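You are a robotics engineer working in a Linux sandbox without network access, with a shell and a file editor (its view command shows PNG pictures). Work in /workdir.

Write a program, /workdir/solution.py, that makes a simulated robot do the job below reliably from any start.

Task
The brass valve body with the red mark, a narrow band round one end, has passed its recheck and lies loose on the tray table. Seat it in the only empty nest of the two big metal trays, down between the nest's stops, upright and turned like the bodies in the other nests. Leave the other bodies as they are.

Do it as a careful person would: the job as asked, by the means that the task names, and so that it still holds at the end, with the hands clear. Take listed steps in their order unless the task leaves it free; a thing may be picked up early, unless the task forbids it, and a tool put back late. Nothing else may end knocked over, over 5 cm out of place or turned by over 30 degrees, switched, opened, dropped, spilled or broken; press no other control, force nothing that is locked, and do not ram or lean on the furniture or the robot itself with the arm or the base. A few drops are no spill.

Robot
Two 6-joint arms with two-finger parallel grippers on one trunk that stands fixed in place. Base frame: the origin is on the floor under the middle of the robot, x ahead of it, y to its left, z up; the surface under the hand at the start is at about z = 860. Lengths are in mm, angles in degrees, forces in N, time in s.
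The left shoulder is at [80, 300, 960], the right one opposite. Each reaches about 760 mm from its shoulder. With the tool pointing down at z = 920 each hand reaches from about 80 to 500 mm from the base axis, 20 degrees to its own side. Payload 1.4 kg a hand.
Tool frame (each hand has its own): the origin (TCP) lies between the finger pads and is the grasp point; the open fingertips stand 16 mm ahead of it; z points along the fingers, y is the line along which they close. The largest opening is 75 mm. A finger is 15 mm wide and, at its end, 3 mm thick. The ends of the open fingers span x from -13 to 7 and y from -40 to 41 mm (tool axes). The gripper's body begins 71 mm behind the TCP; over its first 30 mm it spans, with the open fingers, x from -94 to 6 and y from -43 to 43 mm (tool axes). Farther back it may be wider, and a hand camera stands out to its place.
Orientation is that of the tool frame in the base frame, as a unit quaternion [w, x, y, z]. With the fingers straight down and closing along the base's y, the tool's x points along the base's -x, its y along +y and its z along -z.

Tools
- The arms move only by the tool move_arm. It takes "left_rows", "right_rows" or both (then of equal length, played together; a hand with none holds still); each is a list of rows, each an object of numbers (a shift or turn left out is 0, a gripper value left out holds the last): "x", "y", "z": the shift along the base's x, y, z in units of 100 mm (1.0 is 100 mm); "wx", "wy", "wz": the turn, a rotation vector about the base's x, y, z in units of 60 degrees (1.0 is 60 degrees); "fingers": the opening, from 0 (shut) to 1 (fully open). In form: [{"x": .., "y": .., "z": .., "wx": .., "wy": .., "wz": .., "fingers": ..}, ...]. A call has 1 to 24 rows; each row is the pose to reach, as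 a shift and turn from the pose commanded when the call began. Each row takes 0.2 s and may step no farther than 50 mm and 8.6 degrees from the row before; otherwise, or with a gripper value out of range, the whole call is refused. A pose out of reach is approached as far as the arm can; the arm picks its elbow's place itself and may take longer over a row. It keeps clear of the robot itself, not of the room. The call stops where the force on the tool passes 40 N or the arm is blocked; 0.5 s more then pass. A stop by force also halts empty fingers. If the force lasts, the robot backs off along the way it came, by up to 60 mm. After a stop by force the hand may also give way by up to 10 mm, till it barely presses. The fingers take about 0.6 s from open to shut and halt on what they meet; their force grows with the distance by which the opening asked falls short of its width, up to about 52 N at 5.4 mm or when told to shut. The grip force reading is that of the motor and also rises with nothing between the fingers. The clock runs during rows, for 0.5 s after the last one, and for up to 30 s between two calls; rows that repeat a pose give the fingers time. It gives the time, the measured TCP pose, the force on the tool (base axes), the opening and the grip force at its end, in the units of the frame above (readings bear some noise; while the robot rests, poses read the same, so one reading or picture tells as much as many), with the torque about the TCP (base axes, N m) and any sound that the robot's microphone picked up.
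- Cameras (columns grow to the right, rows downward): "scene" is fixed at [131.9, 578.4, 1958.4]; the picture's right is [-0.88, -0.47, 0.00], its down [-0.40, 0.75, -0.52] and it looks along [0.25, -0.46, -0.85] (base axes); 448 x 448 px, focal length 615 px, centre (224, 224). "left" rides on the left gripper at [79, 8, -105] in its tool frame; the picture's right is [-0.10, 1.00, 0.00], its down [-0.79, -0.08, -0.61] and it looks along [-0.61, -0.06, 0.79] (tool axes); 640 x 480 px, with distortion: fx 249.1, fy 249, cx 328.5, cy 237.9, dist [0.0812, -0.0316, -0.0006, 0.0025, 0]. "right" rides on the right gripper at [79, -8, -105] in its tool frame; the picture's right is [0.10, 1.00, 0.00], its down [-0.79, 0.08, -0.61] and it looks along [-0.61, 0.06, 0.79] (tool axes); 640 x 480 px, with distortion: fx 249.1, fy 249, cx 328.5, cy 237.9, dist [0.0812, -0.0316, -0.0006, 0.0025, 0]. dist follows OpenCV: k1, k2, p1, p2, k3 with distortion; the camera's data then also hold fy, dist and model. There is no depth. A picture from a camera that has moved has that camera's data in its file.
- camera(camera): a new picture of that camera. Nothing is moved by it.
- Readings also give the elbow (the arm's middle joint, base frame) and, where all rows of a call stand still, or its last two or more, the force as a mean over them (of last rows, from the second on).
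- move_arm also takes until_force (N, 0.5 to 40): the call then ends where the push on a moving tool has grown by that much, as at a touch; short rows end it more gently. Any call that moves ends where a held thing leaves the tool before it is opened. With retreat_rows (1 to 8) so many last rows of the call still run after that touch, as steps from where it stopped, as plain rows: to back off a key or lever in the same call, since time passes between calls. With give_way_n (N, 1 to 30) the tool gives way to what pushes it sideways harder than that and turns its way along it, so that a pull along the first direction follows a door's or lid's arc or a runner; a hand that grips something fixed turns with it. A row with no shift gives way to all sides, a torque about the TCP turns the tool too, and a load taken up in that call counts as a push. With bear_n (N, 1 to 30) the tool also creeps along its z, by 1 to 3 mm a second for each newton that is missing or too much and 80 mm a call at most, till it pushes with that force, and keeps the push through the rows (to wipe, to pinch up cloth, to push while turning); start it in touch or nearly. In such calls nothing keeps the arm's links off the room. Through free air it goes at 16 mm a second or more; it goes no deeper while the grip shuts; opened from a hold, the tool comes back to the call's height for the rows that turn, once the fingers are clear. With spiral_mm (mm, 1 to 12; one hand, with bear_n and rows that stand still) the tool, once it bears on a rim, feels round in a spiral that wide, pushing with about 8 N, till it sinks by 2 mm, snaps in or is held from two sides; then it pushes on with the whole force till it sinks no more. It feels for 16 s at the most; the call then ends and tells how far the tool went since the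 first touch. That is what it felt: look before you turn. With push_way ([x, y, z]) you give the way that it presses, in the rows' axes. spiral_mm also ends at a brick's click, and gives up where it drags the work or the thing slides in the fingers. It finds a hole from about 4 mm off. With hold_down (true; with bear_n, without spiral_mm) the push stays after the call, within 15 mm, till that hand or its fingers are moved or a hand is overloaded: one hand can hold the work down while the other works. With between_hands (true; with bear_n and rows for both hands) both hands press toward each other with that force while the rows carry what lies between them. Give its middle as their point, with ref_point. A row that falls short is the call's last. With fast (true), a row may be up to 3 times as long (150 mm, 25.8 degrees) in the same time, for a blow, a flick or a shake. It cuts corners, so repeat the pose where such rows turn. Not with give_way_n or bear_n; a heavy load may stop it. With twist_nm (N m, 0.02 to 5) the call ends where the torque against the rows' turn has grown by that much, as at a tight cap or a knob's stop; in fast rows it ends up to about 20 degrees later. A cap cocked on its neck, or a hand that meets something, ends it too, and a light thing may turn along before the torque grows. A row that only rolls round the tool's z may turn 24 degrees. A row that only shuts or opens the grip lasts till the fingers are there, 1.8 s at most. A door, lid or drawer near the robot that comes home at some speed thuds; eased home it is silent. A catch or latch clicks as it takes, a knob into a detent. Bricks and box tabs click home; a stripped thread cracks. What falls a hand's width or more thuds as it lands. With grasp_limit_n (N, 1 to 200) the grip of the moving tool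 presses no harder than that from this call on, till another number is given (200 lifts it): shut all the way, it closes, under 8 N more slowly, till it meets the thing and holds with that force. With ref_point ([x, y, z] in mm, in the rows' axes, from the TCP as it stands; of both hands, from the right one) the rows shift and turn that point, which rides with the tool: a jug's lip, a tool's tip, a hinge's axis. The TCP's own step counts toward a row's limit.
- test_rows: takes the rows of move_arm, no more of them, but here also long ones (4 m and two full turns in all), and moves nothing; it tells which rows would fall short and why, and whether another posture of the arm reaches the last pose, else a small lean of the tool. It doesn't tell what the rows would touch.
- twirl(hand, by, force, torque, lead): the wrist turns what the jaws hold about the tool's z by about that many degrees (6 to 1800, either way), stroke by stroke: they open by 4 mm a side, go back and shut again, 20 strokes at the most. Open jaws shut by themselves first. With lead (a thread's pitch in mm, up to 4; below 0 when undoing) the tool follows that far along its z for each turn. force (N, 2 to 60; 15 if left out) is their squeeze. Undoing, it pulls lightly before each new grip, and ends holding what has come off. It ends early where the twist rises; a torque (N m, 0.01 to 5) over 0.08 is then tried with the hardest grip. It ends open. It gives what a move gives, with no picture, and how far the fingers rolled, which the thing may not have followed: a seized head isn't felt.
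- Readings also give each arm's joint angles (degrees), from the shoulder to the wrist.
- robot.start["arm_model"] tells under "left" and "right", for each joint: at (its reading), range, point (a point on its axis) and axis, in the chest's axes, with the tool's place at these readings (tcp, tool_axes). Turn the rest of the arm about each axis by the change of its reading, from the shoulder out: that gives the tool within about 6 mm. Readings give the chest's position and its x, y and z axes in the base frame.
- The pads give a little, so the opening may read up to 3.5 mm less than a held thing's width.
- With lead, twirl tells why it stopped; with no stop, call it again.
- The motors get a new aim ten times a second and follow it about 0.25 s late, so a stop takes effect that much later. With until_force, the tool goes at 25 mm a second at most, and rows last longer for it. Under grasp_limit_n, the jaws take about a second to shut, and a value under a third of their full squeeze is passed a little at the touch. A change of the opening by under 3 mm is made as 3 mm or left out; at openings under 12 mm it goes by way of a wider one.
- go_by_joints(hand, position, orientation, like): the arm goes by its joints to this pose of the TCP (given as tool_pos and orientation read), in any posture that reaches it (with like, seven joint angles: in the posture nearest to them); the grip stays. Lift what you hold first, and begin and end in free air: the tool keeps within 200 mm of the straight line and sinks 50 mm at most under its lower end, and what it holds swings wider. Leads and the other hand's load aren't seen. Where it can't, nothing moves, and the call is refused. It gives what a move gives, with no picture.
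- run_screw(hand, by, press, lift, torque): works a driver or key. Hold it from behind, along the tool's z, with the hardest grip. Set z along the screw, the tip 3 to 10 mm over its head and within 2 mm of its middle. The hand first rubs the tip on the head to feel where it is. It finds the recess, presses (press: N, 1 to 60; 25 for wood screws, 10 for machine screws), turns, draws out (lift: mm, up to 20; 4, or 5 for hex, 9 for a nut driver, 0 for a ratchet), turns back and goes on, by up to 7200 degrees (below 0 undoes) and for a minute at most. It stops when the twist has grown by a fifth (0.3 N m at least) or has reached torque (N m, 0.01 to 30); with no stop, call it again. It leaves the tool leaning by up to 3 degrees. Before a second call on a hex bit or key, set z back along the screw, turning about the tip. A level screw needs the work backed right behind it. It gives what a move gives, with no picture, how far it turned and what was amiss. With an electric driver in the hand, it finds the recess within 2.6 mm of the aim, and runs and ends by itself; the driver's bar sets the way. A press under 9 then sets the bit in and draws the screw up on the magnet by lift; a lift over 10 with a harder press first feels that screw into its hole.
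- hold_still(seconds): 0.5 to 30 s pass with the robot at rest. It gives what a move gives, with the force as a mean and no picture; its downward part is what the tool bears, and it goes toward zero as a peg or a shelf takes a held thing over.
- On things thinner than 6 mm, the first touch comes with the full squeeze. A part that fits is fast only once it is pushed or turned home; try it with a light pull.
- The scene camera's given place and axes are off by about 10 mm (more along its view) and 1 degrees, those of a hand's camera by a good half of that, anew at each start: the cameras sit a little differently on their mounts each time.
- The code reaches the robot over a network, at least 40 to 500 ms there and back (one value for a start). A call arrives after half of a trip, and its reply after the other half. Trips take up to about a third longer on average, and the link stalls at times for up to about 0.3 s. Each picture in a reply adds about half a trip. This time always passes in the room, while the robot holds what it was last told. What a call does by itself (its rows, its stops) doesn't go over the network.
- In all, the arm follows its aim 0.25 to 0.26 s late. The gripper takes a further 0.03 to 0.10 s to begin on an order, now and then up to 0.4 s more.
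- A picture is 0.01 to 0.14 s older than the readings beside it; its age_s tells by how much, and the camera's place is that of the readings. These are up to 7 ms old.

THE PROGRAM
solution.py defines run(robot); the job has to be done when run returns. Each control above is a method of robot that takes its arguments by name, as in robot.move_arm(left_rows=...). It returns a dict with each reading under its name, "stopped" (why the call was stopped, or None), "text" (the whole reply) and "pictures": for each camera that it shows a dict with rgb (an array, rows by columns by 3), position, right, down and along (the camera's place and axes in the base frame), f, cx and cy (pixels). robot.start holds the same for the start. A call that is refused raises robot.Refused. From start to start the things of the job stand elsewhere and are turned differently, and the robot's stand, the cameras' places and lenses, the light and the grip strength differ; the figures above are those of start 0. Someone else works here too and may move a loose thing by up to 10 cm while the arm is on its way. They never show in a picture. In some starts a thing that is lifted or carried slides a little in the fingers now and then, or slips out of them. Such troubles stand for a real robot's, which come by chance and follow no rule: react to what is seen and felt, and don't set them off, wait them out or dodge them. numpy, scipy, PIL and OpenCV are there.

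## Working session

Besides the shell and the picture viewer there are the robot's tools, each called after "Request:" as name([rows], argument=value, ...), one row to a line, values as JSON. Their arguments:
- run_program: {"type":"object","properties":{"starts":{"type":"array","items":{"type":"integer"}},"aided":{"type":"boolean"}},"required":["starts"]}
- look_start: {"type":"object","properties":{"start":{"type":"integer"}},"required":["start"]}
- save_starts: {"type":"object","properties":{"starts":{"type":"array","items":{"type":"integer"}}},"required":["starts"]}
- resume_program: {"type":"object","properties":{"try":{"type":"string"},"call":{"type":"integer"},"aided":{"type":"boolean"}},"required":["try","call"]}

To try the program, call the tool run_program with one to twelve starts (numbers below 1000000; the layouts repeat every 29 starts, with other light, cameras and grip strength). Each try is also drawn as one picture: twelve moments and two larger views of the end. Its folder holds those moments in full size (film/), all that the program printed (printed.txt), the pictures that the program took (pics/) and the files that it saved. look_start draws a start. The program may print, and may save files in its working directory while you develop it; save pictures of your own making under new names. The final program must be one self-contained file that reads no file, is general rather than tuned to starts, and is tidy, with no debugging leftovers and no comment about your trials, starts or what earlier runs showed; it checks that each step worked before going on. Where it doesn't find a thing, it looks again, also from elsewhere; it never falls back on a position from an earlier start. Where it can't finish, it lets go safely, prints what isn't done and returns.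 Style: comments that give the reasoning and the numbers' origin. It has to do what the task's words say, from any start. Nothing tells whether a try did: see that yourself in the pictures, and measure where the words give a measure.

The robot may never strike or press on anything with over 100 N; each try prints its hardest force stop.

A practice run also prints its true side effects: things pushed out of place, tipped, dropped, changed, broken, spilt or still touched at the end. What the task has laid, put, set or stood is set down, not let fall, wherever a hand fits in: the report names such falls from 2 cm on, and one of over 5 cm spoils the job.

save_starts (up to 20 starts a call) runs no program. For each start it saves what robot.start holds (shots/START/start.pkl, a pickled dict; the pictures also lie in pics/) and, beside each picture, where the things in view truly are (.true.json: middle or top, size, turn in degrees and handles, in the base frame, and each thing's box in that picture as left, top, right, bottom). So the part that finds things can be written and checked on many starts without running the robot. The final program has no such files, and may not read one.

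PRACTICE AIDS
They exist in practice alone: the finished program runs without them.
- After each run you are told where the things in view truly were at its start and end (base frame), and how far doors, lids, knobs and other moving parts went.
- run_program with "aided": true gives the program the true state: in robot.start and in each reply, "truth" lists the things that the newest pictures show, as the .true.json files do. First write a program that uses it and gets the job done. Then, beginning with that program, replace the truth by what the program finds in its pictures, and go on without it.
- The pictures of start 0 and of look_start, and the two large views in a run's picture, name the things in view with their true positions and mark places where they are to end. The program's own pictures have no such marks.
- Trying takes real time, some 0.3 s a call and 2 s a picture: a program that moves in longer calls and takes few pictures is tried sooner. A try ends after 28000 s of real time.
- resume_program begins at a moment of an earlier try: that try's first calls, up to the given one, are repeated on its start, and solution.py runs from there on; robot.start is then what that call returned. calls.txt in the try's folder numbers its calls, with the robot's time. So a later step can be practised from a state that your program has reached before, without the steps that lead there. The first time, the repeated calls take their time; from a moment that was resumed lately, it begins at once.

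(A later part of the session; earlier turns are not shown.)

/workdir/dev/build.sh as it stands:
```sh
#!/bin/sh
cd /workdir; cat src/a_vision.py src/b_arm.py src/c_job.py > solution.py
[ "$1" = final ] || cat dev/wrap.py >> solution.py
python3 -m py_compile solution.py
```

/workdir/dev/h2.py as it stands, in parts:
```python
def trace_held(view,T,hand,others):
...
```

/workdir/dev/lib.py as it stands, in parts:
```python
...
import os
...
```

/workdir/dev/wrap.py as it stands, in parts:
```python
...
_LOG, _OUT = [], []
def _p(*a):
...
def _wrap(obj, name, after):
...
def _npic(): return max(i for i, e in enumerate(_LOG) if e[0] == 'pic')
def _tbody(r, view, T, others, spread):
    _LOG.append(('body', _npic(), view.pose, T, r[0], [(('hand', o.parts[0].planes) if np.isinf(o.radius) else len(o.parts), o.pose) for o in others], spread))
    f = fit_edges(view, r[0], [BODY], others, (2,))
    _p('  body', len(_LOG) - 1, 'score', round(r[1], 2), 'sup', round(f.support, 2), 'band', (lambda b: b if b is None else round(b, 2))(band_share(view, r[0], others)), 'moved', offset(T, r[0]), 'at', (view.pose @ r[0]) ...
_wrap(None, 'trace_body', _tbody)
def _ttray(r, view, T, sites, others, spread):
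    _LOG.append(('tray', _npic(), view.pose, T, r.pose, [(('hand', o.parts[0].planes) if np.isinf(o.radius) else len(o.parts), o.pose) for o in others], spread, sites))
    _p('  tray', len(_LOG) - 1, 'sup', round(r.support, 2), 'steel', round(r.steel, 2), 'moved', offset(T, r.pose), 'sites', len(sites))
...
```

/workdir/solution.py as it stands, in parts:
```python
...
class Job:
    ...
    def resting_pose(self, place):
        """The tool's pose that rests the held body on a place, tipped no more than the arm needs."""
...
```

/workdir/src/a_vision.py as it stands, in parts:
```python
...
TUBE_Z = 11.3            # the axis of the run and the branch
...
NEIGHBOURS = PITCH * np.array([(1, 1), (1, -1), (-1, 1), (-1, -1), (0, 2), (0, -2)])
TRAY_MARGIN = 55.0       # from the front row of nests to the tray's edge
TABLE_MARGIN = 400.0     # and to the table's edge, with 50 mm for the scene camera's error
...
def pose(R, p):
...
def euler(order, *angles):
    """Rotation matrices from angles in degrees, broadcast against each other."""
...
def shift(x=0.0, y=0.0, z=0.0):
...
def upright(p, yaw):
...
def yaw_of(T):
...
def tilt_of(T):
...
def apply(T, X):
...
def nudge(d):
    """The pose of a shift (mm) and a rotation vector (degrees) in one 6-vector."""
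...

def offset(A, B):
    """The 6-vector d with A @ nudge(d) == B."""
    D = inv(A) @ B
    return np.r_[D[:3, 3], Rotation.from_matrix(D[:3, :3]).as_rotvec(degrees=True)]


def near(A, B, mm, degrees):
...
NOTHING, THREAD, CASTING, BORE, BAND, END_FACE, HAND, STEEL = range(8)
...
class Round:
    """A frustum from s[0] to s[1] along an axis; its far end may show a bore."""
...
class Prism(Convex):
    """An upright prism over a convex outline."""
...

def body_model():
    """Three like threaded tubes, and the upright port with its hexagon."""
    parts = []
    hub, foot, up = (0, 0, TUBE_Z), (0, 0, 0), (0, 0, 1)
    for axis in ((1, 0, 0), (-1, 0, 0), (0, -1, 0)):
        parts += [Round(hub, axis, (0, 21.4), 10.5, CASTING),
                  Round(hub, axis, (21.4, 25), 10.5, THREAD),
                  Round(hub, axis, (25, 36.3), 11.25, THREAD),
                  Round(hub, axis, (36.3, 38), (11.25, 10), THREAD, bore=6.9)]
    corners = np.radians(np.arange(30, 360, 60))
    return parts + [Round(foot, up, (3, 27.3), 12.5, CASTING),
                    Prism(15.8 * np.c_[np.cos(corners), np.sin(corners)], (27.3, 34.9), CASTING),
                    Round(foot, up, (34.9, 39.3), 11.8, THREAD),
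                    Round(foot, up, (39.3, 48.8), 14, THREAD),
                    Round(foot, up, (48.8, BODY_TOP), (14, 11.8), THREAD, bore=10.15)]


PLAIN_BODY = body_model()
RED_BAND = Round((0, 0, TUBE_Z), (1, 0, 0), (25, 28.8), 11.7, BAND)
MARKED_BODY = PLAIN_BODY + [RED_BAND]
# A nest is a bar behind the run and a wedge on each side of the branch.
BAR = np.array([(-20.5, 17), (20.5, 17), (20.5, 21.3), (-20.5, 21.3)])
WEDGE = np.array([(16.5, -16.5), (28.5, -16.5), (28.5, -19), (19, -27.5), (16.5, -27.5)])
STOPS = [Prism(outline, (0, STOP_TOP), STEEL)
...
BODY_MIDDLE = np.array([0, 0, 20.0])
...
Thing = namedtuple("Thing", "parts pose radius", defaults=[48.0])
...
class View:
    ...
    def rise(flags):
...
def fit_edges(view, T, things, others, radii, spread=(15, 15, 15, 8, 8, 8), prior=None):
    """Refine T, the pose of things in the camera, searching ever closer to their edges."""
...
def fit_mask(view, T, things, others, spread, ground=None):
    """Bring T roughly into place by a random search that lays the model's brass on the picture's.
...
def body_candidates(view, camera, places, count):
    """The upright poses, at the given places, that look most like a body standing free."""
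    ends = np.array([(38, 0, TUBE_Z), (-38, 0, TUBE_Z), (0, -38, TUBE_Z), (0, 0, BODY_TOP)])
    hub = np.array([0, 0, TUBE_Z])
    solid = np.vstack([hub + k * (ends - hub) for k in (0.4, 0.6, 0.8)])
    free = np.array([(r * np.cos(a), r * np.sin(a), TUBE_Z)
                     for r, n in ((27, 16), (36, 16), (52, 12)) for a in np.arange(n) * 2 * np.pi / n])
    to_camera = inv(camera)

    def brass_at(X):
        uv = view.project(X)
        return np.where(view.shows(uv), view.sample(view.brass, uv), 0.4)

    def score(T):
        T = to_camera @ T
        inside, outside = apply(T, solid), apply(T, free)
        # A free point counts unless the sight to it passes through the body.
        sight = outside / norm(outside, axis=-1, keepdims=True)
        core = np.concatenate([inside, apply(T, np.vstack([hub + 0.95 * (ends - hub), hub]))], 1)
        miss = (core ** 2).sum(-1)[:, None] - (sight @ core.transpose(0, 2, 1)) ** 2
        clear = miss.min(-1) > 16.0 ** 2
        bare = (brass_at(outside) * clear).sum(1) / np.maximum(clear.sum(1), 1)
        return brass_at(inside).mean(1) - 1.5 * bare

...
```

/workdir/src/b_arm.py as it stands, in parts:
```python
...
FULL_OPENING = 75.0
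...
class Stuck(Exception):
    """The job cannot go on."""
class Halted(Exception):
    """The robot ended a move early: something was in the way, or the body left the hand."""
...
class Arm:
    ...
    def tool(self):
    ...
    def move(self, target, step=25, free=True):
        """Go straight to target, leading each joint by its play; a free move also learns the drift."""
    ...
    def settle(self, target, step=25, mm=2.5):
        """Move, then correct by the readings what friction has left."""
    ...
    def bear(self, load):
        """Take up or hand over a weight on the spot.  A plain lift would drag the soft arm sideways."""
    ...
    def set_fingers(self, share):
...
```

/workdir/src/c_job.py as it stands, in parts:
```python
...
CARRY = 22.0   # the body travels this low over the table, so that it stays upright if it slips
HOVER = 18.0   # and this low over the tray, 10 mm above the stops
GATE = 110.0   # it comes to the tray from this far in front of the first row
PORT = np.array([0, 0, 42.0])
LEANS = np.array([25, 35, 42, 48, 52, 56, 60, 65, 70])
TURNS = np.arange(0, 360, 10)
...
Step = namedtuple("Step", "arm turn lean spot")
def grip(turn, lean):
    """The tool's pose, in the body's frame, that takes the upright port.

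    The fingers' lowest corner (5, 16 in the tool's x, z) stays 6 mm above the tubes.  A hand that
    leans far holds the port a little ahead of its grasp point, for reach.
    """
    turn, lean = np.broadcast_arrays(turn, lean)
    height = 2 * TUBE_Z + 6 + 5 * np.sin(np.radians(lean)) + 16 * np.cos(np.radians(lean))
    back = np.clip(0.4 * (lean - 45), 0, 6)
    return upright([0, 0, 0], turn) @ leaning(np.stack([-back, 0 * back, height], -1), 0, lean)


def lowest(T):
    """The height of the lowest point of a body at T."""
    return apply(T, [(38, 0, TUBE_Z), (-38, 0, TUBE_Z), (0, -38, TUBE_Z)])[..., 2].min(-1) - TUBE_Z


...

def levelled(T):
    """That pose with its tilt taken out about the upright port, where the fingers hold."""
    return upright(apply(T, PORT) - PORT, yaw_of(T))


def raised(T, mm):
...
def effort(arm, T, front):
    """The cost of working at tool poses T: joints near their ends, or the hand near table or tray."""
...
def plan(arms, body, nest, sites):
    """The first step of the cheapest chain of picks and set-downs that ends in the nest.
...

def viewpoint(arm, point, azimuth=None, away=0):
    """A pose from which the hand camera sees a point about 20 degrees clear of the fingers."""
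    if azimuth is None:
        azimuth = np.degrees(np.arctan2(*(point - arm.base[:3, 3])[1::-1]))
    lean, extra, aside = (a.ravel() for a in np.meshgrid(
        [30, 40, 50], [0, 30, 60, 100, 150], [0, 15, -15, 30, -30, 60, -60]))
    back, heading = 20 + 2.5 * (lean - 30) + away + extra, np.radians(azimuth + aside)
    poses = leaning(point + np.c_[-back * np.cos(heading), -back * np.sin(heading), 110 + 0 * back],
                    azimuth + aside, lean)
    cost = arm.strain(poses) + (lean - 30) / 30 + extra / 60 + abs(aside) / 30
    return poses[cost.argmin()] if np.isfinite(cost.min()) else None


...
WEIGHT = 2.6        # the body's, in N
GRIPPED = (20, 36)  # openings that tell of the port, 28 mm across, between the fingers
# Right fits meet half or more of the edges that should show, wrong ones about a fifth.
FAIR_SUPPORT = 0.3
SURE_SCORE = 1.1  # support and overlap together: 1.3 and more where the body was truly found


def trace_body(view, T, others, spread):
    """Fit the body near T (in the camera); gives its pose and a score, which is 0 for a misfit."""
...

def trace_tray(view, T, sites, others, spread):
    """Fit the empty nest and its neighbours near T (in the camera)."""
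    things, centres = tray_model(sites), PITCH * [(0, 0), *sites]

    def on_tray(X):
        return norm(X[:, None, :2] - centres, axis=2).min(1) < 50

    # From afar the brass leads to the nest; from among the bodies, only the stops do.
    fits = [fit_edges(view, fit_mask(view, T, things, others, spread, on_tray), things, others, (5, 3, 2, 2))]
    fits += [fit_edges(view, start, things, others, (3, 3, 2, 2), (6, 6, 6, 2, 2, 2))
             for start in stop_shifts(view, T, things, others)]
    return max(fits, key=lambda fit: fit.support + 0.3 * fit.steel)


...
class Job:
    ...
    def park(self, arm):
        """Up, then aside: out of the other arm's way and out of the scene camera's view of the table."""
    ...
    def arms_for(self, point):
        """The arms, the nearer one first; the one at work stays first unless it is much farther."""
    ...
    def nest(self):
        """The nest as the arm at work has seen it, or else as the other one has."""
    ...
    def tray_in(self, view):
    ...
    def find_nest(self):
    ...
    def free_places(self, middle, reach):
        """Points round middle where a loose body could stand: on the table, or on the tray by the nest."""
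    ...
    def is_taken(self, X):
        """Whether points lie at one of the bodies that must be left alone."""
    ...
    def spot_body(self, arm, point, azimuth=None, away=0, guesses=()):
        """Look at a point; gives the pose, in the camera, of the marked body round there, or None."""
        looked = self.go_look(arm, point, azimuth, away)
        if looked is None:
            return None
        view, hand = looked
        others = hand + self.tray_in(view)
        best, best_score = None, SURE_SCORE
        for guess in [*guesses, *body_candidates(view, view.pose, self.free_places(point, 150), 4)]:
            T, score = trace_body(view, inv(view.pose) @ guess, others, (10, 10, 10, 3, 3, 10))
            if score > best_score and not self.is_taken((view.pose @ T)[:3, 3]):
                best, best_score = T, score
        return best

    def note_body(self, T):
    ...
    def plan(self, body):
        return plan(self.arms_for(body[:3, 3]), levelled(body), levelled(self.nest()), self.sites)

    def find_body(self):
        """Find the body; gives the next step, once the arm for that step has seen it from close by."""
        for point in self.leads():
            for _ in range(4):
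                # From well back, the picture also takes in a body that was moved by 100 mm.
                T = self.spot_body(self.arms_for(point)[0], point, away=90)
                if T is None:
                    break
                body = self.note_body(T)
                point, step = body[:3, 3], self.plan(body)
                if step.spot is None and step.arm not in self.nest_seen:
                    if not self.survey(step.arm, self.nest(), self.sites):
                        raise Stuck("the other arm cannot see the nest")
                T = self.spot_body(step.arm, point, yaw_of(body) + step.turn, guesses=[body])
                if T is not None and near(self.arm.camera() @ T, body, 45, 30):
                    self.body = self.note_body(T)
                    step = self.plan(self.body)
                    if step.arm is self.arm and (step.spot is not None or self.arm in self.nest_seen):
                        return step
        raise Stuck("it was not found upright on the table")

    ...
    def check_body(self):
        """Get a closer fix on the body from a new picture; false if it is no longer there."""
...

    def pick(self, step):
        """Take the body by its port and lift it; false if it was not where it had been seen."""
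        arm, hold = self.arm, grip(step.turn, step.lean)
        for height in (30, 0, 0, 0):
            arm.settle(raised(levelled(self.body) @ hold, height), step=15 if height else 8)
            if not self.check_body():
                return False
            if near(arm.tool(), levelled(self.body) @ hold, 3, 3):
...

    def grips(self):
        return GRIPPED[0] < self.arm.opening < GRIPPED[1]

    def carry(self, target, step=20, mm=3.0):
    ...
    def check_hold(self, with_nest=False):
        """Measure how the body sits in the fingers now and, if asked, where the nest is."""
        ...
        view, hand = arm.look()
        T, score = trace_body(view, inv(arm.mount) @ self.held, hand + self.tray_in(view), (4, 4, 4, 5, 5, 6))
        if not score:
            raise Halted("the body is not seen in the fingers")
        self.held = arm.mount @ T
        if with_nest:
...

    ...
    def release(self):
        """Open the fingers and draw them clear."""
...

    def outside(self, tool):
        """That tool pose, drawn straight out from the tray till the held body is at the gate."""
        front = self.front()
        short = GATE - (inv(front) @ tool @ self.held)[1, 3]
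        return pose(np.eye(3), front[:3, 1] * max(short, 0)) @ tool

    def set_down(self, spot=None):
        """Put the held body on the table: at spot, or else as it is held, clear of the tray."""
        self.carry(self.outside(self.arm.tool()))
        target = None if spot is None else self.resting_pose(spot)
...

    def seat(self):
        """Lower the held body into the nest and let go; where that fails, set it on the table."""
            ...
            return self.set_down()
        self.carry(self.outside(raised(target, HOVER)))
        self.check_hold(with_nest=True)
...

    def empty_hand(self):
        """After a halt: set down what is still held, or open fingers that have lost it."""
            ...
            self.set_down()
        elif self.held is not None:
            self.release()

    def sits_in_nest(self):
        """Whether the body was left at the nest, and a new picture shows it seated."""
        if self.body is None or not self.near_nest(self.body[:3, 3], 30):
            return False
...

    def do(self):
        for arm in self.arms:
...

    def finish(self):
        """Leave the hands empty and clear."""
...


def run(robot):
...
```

```bash
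cd /workdir; python3 - <<'EOF'
s=open('src/a_vision.py').read()
s=s.replace("""def offset(A, B):""","""def turned_about(point, rotvec):
    return shift(*point) @ nudge(np.r_[0.0, 0, 0, rotvec]) @ shift(*np.negative(point))


def offset(A, B):""")
s=s.replace("""def body_model():
    \"\"\"Three like threaded tubes, and the upright port with its hexagon.\"\"\"
    parts = []
    hub, foot, up = (0, 0, TUBE_Z), (0, 0, 0), (0, 0, 1)
""","""HUB = np.array([0, 0, TUBE_Z])
HEXAGON = euler("Z", np.arange(30, 360, 60))[:, :2, 0] * 15.8


def body_model():
    \"\"\"Three like threaded tubes, and the upright port with its hexagon.\"\"\"
    parts = []
    foot, up = (0, 0, 0), (0, 0, 1)
""")
s=s.replace("Round(hub, axis","Round(HUB, axis")
s=s.replace("""    corners = np.radians(np.arange(30, 360, 60))
""","")
s=s.replace("Prism(15.8 * np.c_[np.cos(corners), np.sin(corners)], (27.3, 34.9), CASTING)","Prism(HEXAGON, (27.3, 34.9), CASTING)")
s=s.replace("RED_BAND = Round((0, 0, TUBE_Z), (1, 0, 0)","RED_BAND = Round(HUB, (1, 0, 0)")
s=s.replace("""MARKED_BODY = PLAIN_BODY + [RED_BAND]
""","""MARKED_BODY = PLAIN_BODY + [RED_BAND]
# Seen from the side, the hexagon has a dark seam under it; that shows a held body's tilt.
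SEAM = Prism(HEXAGON, (26.7, 27.3), BORE)
""")
s=s.replace("""    hub = np.array([0, 0, TUBE_Z])
    solid = np.vstack([hub + k * (ends - hub) for k in (0.4, 0.6, 0.8)])""","""    solid = np.vstack([HUB + k * (ends - HUB) for k in (0.4, 0.6, 0.8)])""")
s=s.replace("np.vstack([hub + 0.95 * (ends - hub), hub])","np.vstack([HUB + 0.95 * (ends - HUB), HUB])")
s=s.replace("TRAY_MARGIN = 55.0 ","TRAY_MARGIN = 56.0 ")
open('src/a_vision.py','w').write(s)

s=open('src/c_job.py').read()
s=s.replace("""PORT = np.array([0, 0, 42.0])
""","""CLEAR = 145.0  # and is put aside this far in front of it, with room to roll 55 mm toward the tray
PORT = np.array([0, 0, 42.0])
# A body that has fallen over lies on its run and its port, and looks much like a standing one
# with port and branch swapped.  This is its pose in the frame of that look-alike.
FALLEN = upright([0, 0, 0], 180) @ turned_about(HUB, [-82, 0, 0])
# A push on its branch rolls it back.  It tips over by itself once the fingertips, 35 mm above
# the table, are 28 mm past the run.  These are their start, over the lying port, and their end.
ROLL = np.array([(0, -24, 37), (0, 50, 32)])
FINGERTIP_Z = 2 * TUBE_Z + 6  # in a grip, the fingers stay 6 mm above the tubes
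""")
s=s.replace("""    The fingers' lowest corner (5, 16 in the tool's x, z) stays 6 mm above the tubes.  A hand that
    leans far holds the port a little ahead of its grasp point, for reach.
""","""    The fingers' lowest corner is at (5, 16) in the tool's x, z.  A hand that leans far holds the
    port a little ahead of its grasp point, for reach.
""")
s=s.replace("height = 2 * TUBE_Z + 6 + 5 *","height = FINGERTIP_Z + 5 *")
s=s.replace("""    return apply(T, [(38, 0, TUBE_Z), (-38, 0, TUBE_Z), (0, -38, TUBE_Z)])[..., 2].min(-1) - TUBE_Z
""","""    ends = apply(T, [(38, 0, TUBE_Z), (-38, 0, TUBE_Z), (0, -38, TUBE_Z), PORT])
    return (ends[..., 2] - [TUBE_Z, TUBE_Z, TUBE_Z, 14]).min(-1)
""")
s=s.replace('''def levelled(T):
    """That pose with its tilt taken out about the upright port, where the fingers hold."""
    return upright(apply(T, PORT) - PORT, yaw_of(T))
''','''def has_fallen(T):
    return tilt_of(T) > 55


def levelled(T):
    """That pose with its tilt taken out about the part that points up, where the fingers hold."""
    T = T @ inv(FALLEN) if has_fallen(T) else T
    return upright(apply(T, PORT) - PORT, yaw_of(T))
''')
s=s.replace('''def viewpoint(arm''','''def plan_fallen(arms, body, front):
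    """The easiest attitude for taking a fallen body aside or, where it has room, for rolling it."""
    ends = ROLL * [0, 1, 0] * has_room(body, front)
    poses = body @ pose(np.eye(3), ends)[:, None, None] @ grip(TURNS, LEANS[:, None])
    total = np.array([effort(arm, poses, front).max(0) + LEANS[:, None] / 100 + 0.5 * rank
                      for rank, arm in enumerate(arms)])
    arm, lean, turn = np.unravel_index(total.argmin(), total.shape)
    if np.isinf(total.min()):
        raise Stuck("it has fallen over out of reach")
    return Step(arms[arm], TURNS[turn], LEANS[lean], body)


def has_room(body, front):
    return (inv(front) @ body)[1, 3] > CLEAR - 25


def viewpoint(arm''')
s=s.replace("GRIPPED = (20, 36)  # openings that tell of the port, 28 mm across, between the fingers","GRIPPED = (17, 36)  # openings that tell of the port (28 mm) or the branch (22 mm) between the fingers")
s=s.replace("""SURE_SCORE = 1.1  # support and overlap together: 1.3 and more where the body was truly found
""","""# Support and overlap together: 1.3 and more for a right fit, up to 1.2 for a look-alike.
FAIR_SCORE, SURE_SCORE = 1.1, 1.45
""")
s=s.replace('''def trace_tray(view''','''def trace_held(view, T, jaws, others):
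    """Fit the held body, which may have turned by some 10 degrees about its port or the jaws' line."""
    things, spread = [Thing(MARKED_BODY + [SEAM], np.eye(4))], (6, 6, 6, 6, 6, 8)
    starts = [T] + [T @ turned_about(PORT, 10 * (np.sin(a) * jaws + [0, 0, np.cos(a)]))
                    for a in np.arange(6) * np.pi / 3]
    starts.append(fit_mask(view, T, things, others, (4, 4, 4, 5, 5, 6)))
    fits = [fit_edges(view, start, things, others, (6, 4, 3, 2), spread) for start in starts]
    best = max(fits, key=lambda fit: fit.support + 0.04 * (fit is fits[0]))
    return fit_edges(view, best.pose, things, others, (3, 2, 2), spread)


def ways_to_lie(standing):
    """Guesses for a body that seems to stand at these poses: it may have fallen, or lean on something."""
    yield from standing
    yield from (T @ FALLEN for T in standing)
    for T in standing[:2]:
        for rotvec in ((20, 0, 0), (-20, 0, 0), (0, 15, 0), (0, -15, 0)):
            yield T @ turned_about(BODY_MIDDLE, rotvec)


def trace_tray(view''')
s=s.replace('''        best, best_score = None, SURE_SCORE
        for guess in [*guesses, *body_candidates(view, view.pose, self.free_places(point, 150), 4)]:
            T, score = trace_body(view, inv(view.pose) @ guess, others, (10, 10, 10, 3, 3, 10))
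            if score > best_score and not self.is_taken((view.pose @ T)[:3, 3]):
                best, best_score = T, score
        return best
''','''        best, best_score = None, FAIR_SCORE
        standing = body_candidates(view, view.pose, self.free_places(point, 150), 4)
        for guess in [*guesses, *ways_to_lie(standing)]:
            T, score = trace_body(view, inv(view.pose) @ guess, others, (10, 10, 10, 3, 3, 10))
            if score > best_score and not self.is_taken((view.pose @ T)[:3, 3]):
                best, best_score = T, score
            if best_score > SURE_SCORE:
                break
        return best
''')
s=s.replace('''        return plan(self.arms_for(body[:3, 3]), levelled(body), levelled(self.nest()), self.sites)
''','''        arms = self.arms_for(body[:3, 3])
        if has_fallen(body):
            return plan_fallen(arms, levelled(body), self.front())
        return plan(arms, levelled(body), levelled(self.nest()), self.sites)
''')
s=s.replace("yaw_of(body) + step.turn, guesses=[body])","yaw_of(levelled(body)) + step.turn, guesses=[body])")
s=s.replace('raise Stuck("it was not found upright on the table")','raise Stuck("it was not found on the table")')
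old=s[s.index("    def pick(self, step):"):s.index("    def grips(self):")]
new='''    def approach(self, step):
        """Bring the open fingers round the part that points up; false if the body is no longer there."""
        # On a fallen body they must also clear the port, which lies 8 mm higher than the tubes.
        hold = raised(grip(step.turn, step.lean), 8 * has_fallen(self.body))
        for height in (30, 0, 0, 0):
            self.arm.settle(raised(levelled(self.body) @ hold, height), step=15 if height else 8)
            if not self.check_body():
                return False
            if near(self.arm.tool(), levelled(self.body) @ hold, 3, 3):
                break
        return True

    def roll_upright(self, step):
        """Push a fallen body's branch with the shut fingers, so that it rolls over its run and stands."""
        arm, attitude_only = self.arm, grip(step.turn, step.lean)
        tip = apply(attitude_only, [5, 0, 16])
        start, end = (levelled(self.body) @ shift(*point - tip) @ attitude_only for point in ROLL)
        arm.move(raised(start, 25), step=10)
        arm.set_fingers(0)
        arm.settle(start, step=8, mm=1.5)
        arm.move(end, step=8, free=False)
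        self.rise(arm)
        arm.set_fingers(1)

    def pick(self):
        """Shut the fingers and lift the body."""
        arm = self.arm
        # Closing draws it to the middle between the fingers.
        self.held = inv(arm.tool()) @ self.body
        self.held[1, 3] -= apply(inv(arm.tool()) @ levelled(self.body), PORT)[1]
        arm.set_fingers(0)
        arm.bear(WEIGHT)
        self.carry(raised(arm.tool(), CARRY), step=8)
        self.check_hold()

'''
s=s.replace(old,new)
s=s.replace('''        T, score = trace_body(view, inv(arm.mount) @ self.held, hand + self.tray_in(view), (4, 4, 4, 5, 5, 6))
        if not score:
            raise Halted("the body is not seen in the fingers")
''','''        T, support, _ = trace_held(view, inv(arm.mount) @ self.held, self.held[1, :3], hand + self.tray_in(view))
        if support < FAIR_SUPPORT:
            raise Halted("the body is not seen in the fingers")
''')
s=s.replace('''    def outside(self, tool):
        """That tool pose, drawn straight out from the tray till the held body is at the gate."""
        front = self.front()
        short = GATE - (inv''','''    def outside(self, tool, distance):
        """That tool pose, drawn straight out till the held body is so far in front of the first row."""
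        front = self.front()
        short = distance - (inv''')
s=s.replace("self.carry(self.outside(self.arm.tool()))","self.carry(self.outside(self.arm.tool(), CLEAR if spot is None else GATE))")
s=s.replace("self.carry(self.outside(raised(target, HOVER)))","self.carry(self.outside(raised(target, HOVER), GATE))")
old=s[s.index("    def do(self):"):s.index("    def finish(self):")]
new='''    def take_step(self):
        """Find the body, and bring it one step nearer to being seated."""
        step = self.find_body()
        if not self.approach(step):
            return
        if not has_fallen(self.body):
            self.pick()
            if step.spot is None:
                self.seat()
            else:
                self.set_down(step.spot)
        elif has_room(step.spot, self.front()):
            self.roll_upright(step)
        else:
            self.pick()
            self.set_down()

    def do(self):
        for arm in self.arms:
            self.park(arm)
        self.find_nest()
        for _ in range(30):
            try:
                self.empty_hand()
                if self.sits_in_nest():
                    return
                self.take_step()
            except Halted as halt:
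                print("Starting over:", halt)
        raise Stuck("it would not go into the nest")

'''
s=s.replace(old,new)
s=s.replace('''        elif self.held is not None:
            self.release()
''','''        elif self.held is not None:
            self.release()
        elif self.arm is not None and self.arm.opening < FULL_OPENING - 5:
            self.rise(self.arm)
            self.arm.set_fingers(1)
''')
open('src/c_job.py','w').write(s)

s=open('dev/wrap.py').read()
s=s.replace("def _ttray(","""def _theld(r, view, T, jaws, others):
    _LOG.append(('body', _npic(), view.pose, T, r.pose, [(('hand', o.parts[0].planes) if np.isinf(o.radius) else len(o.parts), o.pose) for o in others], (4,4,4,5,5,6)))
    _p('  held', len(_LOG) - 1, 'sup', round(r.support, 2), 'moved', offset(T, r.pose))
_wrap(None, 'trace_held', _theld)
_wrap(None, 'plan_fallen', lambda r, arms, body, front: _p('PLAN fallen', body[:3, 3], round(yaw_of(body)), r.arm.side, 'turn', r.turn, 'lean', r.lean, 'front', (inv(front) @ body)[1, 3].round()))
def _ttray(""")
s=s.replace("round(yaw_of(view.pose @ r[0]), 1))\n_wrap(None, 'trace_body'","round(yaw_of(view.pose @ r[0]), 1), 'tilt', round(tilt_of(view.pose @ r[0])))\n_wrap(None, 'trace_body'")
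open('dev/wrap.py','w').write(s)
EOF
dev/build.sh; python3 - <<'EOF'
exec(open('/workdir/dev/lib.py').read())
hub=shift(z=TUBE_Z); print(FALLEN.round(2)); print((hub@pose(euler('ZX',180,-82),[0,0,0])@inv(hub)).round(2)); print(lowest(FALLEN), apply(FALLEN,[(0,-38,TUBE_Z),(0,0,50)]), levelled(FALLEN).round(2))
EOF
```

```text
[[-1.  -0.  -0.   0. ]
 [ 0.  -0.1 -1.  11.2]
 [ 0.  -1.   0.1  9.7]
 [ 0.   0.   0.   1. ]]
[[-1.  -0.  -0.   0. ]
 [ 0.  -0.1 -1.  11.2]
 [ 0.  -1.   0.1  9.7]
 [ 0.   0.   0.   1. ]]
0.0 [[  0.    5.3  48.9]
 [ -0.  -38.3  16.7]] [[ 1.  0.  0. -0.]
 [ 0.  1.  0. -0.]
 [ 0.  0.  1.  0.]
 [ 0.  0.  0.  1.]]
```

```bash
cd /workdir; cat > dev/drop.py <<'EOF'

# ======== development only: let go of the body once on the way in, to practise the recovery
import os as _os, re as _re, json as _js
_seat, _dropped = Job.seat, []
def _seat_drop(self):
    target = self.resting_pose(self.nest())
    if _dropped or target is None: return _seat(self)
    _dropped.append(1)
    f = '/workdir/dev/drops.json'
    rng = np.random.default_rng(int(np.asarray(self.robot.start['pictures']['scene']['rgb']).sum()))
    Y, dx = rng.choice(DROPS), rng.uniform(-1, 1) * DX
    self.carry(self.outside(raised(target, HOVER), GATE)); self.check_hold(with_nest=True)
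    target = self.resting_pose(self.nest())
    self.carry(pose(np.eye(3), self.front()[:3, 0] * dx) @ self.outside(raised(target, HOVER), Y))
    print('DROP', Y, round(dx)); _p('DROP', Y, dx)
    self.arm.set_fingers(1)
    raise Halted('test drop')
Job.seat = _seat_drop
EOF
dev/build.sh; (cat dev/drop.py; echo "DROPS, DX = [80, 70, 62, 45, 30, 20, 12], 6") >> solution.py
```

```text
(no output)
```

Request:
run_program(starts=[15,16,17,19,20,21], aided=true)

```text
start 15: the program ran to its end; ended at 206 s after 94 calls; force stops 0; side effects: none; picture: runs/015_start15/film.png
truly, at the start (base frame, mm): red-marked valve body middle [455.0, -25.0, 885.0], turned 22.0 degrees; empty tray nest top [691.0, 11.0, 880.0], turned 90.0 degrees; brass valve body middle [696.0, -268.0, 905.0], turned 92.0 degrees; brass valve body middle [696.0, -451.0, 905.0], turned 90.0 degrees; brass valve body middle [696.0, -128.0, 905.0], turned 91.0 degrees; brass valve body middle [740.0, -199.0, 905.0], turned 89.0 degrees; brass valve body middle [785.0, -269.0, 905.0], turned 88.0 degrees; brass valve body middle [740.0, -522.0, 905.0], turned 89.0 degrees; brass valve body middle [740.0, 81.0, 905.0], turned 92.0 degrees; brass valve body middle [785.0, -451.0, 905.0], turned 92.0 degrees; brass valve body middle [696.0, -592.0, 905.0], turned 88.0 degrees; brass valve body middle [740.0, -59.0, 905.0], turned 91.0 degrees; brass valve body middle [785.0, -130.0, 905.0], turned 89.0 degrees; brass valve body middle [830.0, -382.0, 905.0], turned 91.0 degrees; brass valve body middle [830.0, -200.0, 905.0], turned 88.0 degrees
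truly, at the end (base frame, mm): red-marked valve body middle [693.0, 13.0, 905.0], turned 91.0 degrees; empty tray nest top [691.0, 11.0, 880.0], turned 90.0 degrees; brass valve body middle [696.0, -451.0, 905.0], turned 90.0 degrees; brass valve body middle [696.0, -268.0, 905.0], turned 92.0 degrees; brass valve body middle [740.0, -381.0, 905.0], turned 91.0 degrees
DROP 80 -2
Starting over: test drop
The marked body is seated in the nest.
picks 4 pics 27 ['SEATED True [ 0.8  0.9 -0.1 -0.1 -0.2  0.9]']

start 16: the program ran to its end; ended at 242 s after 97 calls; force stops 0; side effects: none; picture: runs/015_start16/film.png
truly, at the start (base frame, mm): red-marked valve body middle [494.0, -28.0, 885.0], turned -113.0 degrees; empty tray nest top [641.0, 11.0, 880.0], turned 90.0 degrees; brass valve body middle [646.0, -268.0, 905.0], turned 92.0 degrees; brass valve body middle [646.0, -451.0, 905.0], turned 90.0 degrees; brass valve body middle [646.0, -128.0, 905.0], turned 91.0 degrees; brass valve body middle [690.0, -199.0, 905.0], turned 89.0 degrees; brass valve body middle [735.0, -269.0, 905.0], turned 88.0 degrees; brass valve body middle [690.0, 81.0, 905.0], turned 92.0 degrees; brass valve body middle [690.0, -522.0, 905.0], turned 89.0 degrees; brass valve body middle [735.0, -451.0, 905.0], turned 92.0 degrees; brass valve body middle [735.0, -130.0, 905.0], turned 89.0 degrees; brass valve body middle [690.0, -59.0, 905.0], turned 91.0 degrees; brass valve body middle [646.0, -592.0, 905.0], turned 88.0 degrees; brass valve body middle [780.0, -200.0, 905.0], turned 88.0 degrees; brass valve body middle [824.0, -268.0, 905.0], turned 92.0 degrees; brass valve body middle [780.0, 80.0, 905.0], turned 89.0 degrees
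truly, at the end (base frame, mm): red-marked valve body middle [646.0, 14.0, 905.0], turned 91.0 degrees; empty tray nest top [641.0, 11.0, 880.0], turned 90.0 degrees; brass valve body middle [646.0, -451.0, 905.0], turned 90.0 degrees; brass valve body middle [646.0, -268.0, 905.0], turned 92.0 degrees; brass valve body middle [690.0, -381.0, 905.0], turned 91.0 degrees; brass valve body middle [646.0, -592.0, 905.0], turned 88.0 degrees; brass valve body middle [690.0, -522.0, 905.0], turned 89.0 degrees; brass valve body middle [646.0, -128.0, 905.0], turned 91.0 degrees; brass valve body middle [690.0, -199.0, 905.0], turned 89.0 degrees; brass valve body middle [735.0, -451.0, 905.0], turned 92.0 degrees
Starting over: stopped in row 10 (left hand): the held thing left the tool; the commanded pose is now the measured one
The marked body is seated in the nest.
picks 4 pics 27 ['SEATED True [ 2.4 -1.3 -0.2  0.1 -0.   0.9]']

start 17: the program ran to its end; ended at 384 s after 116 calls; force stops 0; side effects: none; picture: runs/015_start17/film.png
truly, at the start (base frame, mm): red-marked valve body middle [445.0, 12.0, 885.0], turned -81.0 degrees; empty tray nest top [641.0, 11.0, 880.0], turned 90.0 degrees; brass valve body middle [646.0, -268.0, 905.0], turned 92.0 degrees; brass valve body middle [646.0, -451.0, 905.0], turned 90.0 degrees; brass valve body middle [646.0, -128.0, 905.0], turned 91.0 degrees; brass valve body middle [690.0, -199.0, 905.0], turned 89.0 degrees; brass valve body middle [735.0, -269.0, 905.0], turned 88.0 degrees; brass valve body middle [690.0, 81.0, 905.0], turned 92.0 degrees; brass valve body middle [690.0, -522.0, 905.0], turned 89.0 degrees; brass valve body middle [735.0, -451.0, 905.0], turned 92.0 degrees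; brass valve body middle [735.0, -130.0, 905.0], turned 89.0 degrees; brass valve body middle [690.0, -59.0, 905.0], turned 91.0 degrees; brass valve body middle [646.0, -592.0, 905.0], turned 88.0 degrees; brass valve body middle [780.0, -200.0, 905.0], turned 88.0 degrees; brass valve body middle [824.0, -268.0, 905.0], turned 92.0 degrees; brass valve body middle [780.0, -522.0, 905.0], turned 89.0 degrees
truly, at the end (base frame, mm): red-marked valve body middle [555.0, 7.0, 895.0], turned 90.0 degrees; empty tray nest top [641.0, 11.0, 880.0], turned 90.0 degrees; brass valve body middle [646.0, -451.0, 905.0], turned 90.0 degrees; brass valve body middle [646.0, -268.0, 905.0], turned 92.0 degrees; brass valve body middle [690.0, -381.0, 905.0], turned 91.0 degrees; brass valve body middle [646.0, -592.0, 905.0], turned 88.0 degrees; brass valve body middle [690.0, -522.0, 905.0], turned 89.0 degrees; brass valve body middle [646.0, -128.0, 905.0], turned 91.0 degrees; brass valve body middle [690.0, -199.0, 905.0], turned 89.0 degrees; brass valve body middle [735.0, -451.0, 905.0], turned 92.0 degrees
DROP 30 -4
Starting over: test drop
Not done: the marked body is not seated; it was not found on the table
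picks 2 pics 45 []

start 19: the program ran to its end; ended at 338 s after 178 calls; force stops 0; side effects: none; picture: runs/015_start19/film.png
truly, at the start (base frame, mm): red-marked valve body middle [448.0, -59.0, 885.0], turned -124.0 degrees; empty tray nest top [641.0, 111.0, 880.0], turned 90.0 degrees; brass valve body middle [646.0, -351.0, 905.0], turned 90.0 degrees; brass valve body middle [646.0, -168.0, 905.0], turned 92.0 degrees; brass valve body middle [690.0, -281.0, 905.0], turned 91.0 degrees; brass valve body middle [646.0, -492.0, 905.0], turned 88.0 degrees; brass valve body middle [690.0, -422.0, 905.0], turned 89.0 degrees; brass valve body middle [690.0, 181.0, 905.0], turned 92.0 degrees; brass valve body middle [735.0, -351.0, 905.0], turned 92.0 degrees; brass valve body middle [690.0, -99.0, 905.0], turned 89.0 degrees; brass valve body middle [735.0, -169.0, 905.0], turned 88.0 degrees; brass valve body middle [646.0, -28.0, 905.0], turned 91.0 degrees; brass valve body middle [780.0, -282.0, 905.0], turned 91.0 degrees; brass valve body middle [735.0, -491.0, 905.0], turned 90.0 degrees; brass valve body middle [735.0, 111.0, 905.0], turned 91.0 degrees; brass valve body middle [690.0, -561.0, 905.0], turned 89.0 degrees
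truly, at the end (base frame, mm): red-marked valve body middle [647.0, 112.0, 905.0], turned 91.0 degrees; empty tray nest top [641.0, 111.0, 880.0], turned 90.0 degrees; brass valve body middle [646.0, -351.0, 905.0], turned 90.0 degrees; brass valve body middle [646.0, -492.0, 905.0], turned 88.0 degrees; brass valve body middle [690.0, -422.0, 905.0], turned 89.0 degrees; brass valve body middle [690.0, 181.0, 905.0], turned 92.0 degrees; brass valve body middle [690.0, -281.0, 905.0], turned 91.0 degrees; brass valve body middle [646.0, -168.0, 905.0], turned 92.0 degrees; brass valve body middle [646.0, -630.0, 905.0], turned 91.0 degrees; brass valve body middle [690.0, -561.0, 905.0], turned 89.0 degrees
DROP 45 -2
Starting over: test drop
Starting over: stopped in row 4 (left hand): the held thing left the tool; the commanded pose is now the measured one
Starting over: stopped in row 8 (left hand): the held thing left the tool; the commanded pose is now the measured one
Starting over: stopped in row 6 (left hand): the held thing left the tool; the commanded pose is now the measured one
The marked body is seated in the nest.
picks 8 pics 49 ['SEATED True [ 1.4 -1.2  0.4  0.1  0.   0.3]']

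start 20: the program ran to its end; ended at 212 s after 72 calls; force stops 0; side effects: none; picture: runs/015_start20/film.png
truly, at the start (base frame, mm): red-marked valve body middle [453.0, -147.0, 885.0], turned 140.0 degrees; empty tray nest top [691.0, 11.0, 880.0], turned 90.0 degrees; brass valve body middle [696.0, -268.0, 905.0], turned 92.0 degrees; brass valve body middle [696.0, -451.0, 905.0], turned 90.0 degrees; brass valve body middle [696.0, -128.0, 905.0], turned 91.0 degrees; brass valve body middle [740.0, -381.0, 905.0], turned 91.0 degrees; brass valve body middle [740.0, -199.0, 905.0], turned 89.0 degrees; brass valve body middle [785.0, -269.0, 905.0], turned 88.0 degrees; brass valve body middle [740.0, -522.0, 905.0], turned 89.0 degrees; brass valve body middle [740.0, 81.0, 905.0], turned 92.0 degrees; brass valve body middle [785.0, -451.0, 905.0], turned 92.0 degrees; brass valve body middle [696.0, -592.0, 905.0], turned 88.0 degrees; brass valve body middle [740.0, -59.0, 905.0], turned 91.0 degrees; brass valve body middle [785.0, -130.0, 905.0], turned 89.0 degrees; brass valve body middle [830.0, -382.0, 905.0], turned 91.0 degrees; brass valve body middle [830.0, -200.0, 905.0], turned 88.0 degrees
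truly, at the end (base frame, mm): red-marked valve body middle [696.0, 9.0, 905.0], turned 89.0 degrees; empty tray nest top [691.0, 11.0, 880.0], turned 90.0 degrees; brass valve body middle [696.0, -451.0, 905.0], turned 90.0 degrees; brass valve body middle [696.0, -268.0, 905.0], turned 92.0 degrees; brass valve body middle [740.0, -381.0, 905.0], turned 91.0 degrees; brass valve body middle [696.0, -592.0, 905.0], turned 88.0 degrees
DROP 12 2
Starting over: test drop
The marked body is seated in the nest.
picks 2 pics 22 ['SEATED False [ 9.4  9.6  6.2  7.9  0.  -4.2]', 'SEATED True [-1.3 -1.4  0.1 -0.   0.  -0.7]']

start 21: the program ran to its end; ended at 3660 s after 2215 calls; force stops 0; side effects: none; picture: runs/015_start21/film.png
truly, at the start (base frame, mm): red-marked valve body middle [392.0, 56.0, 885.0], turned -170.0 degrees; empty tray nest top [641.0, 61.0, 880.0], turned 90.0 degrees; brass valve body middle [646.0, -218.0, 905.0], turned 92.0 degrees; brass valve body middle [646.0, -401.0, 905.0], turned 90.0 degrees; brass valve body middle [690.0, -331.0, 905.0], turned 91.0 degrees; brass valve body middle [690.0, -149.0, 905.0], turned 89.0 degrees; brass valve body middle [646.0, -78.0, 905.0], turned 91.0 degrees; brass valve body middle [690.0, 131.0, 905.0], turned 92.0 degrees; brass valve body middle [690.0, -472.0, 905.0], turned 89.0 degrees; brass valve body middle [735.0, -219.0, 905.0], turned 88.0 degrees; brass valve body middle [646.0, -542.0, 905.0], turned 88.0 degrees; brass valve body middle [735.0, -401.0, 905.0], turned 92.0 degrees; brass valve body middle [780.0, -332.0, 905.0], turned 91.0 degrees; brass valve body middle [735.0, -80.0, 905.0], turned 89.0 degrees; brass valve body middle [780.0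, -150.0, 905.0], turned 88.0 degrees; brass valve body middle [735.0, 61.0, 905.0], turned 91.0 degrees
truly, at the end (base frame, mm): red-marked valve body middle [500.0, 58.0, 885.0], turned 94.0 degrees; empty tray nest top [641.0, 61.0, 880.0], turned 90.0 degrees; brass valve body middle [646.0, -401.0, 905.0], turned 90.0 degrees; brass valve body middle [646.0, -542.0, 905.0], turned 88.0 degrees; brass valve body middle [646.0, -218.0, 905.0], turned 92.0 degrees; brass valve body middle [690.0, -331.0, 905.0], turned 91.0 degrees; brass valve body middle [690.0, -472.0, 905.0], turned 89.0 degrees; brass valve body middle [735.0, -401.0, 905.0], turned 92.0 degrees
DROP 45 -1
Starting over: a pose was out of reach
Not done: the marked body is not seated; it would not go into the nest
picks 30 pics 419 []
```

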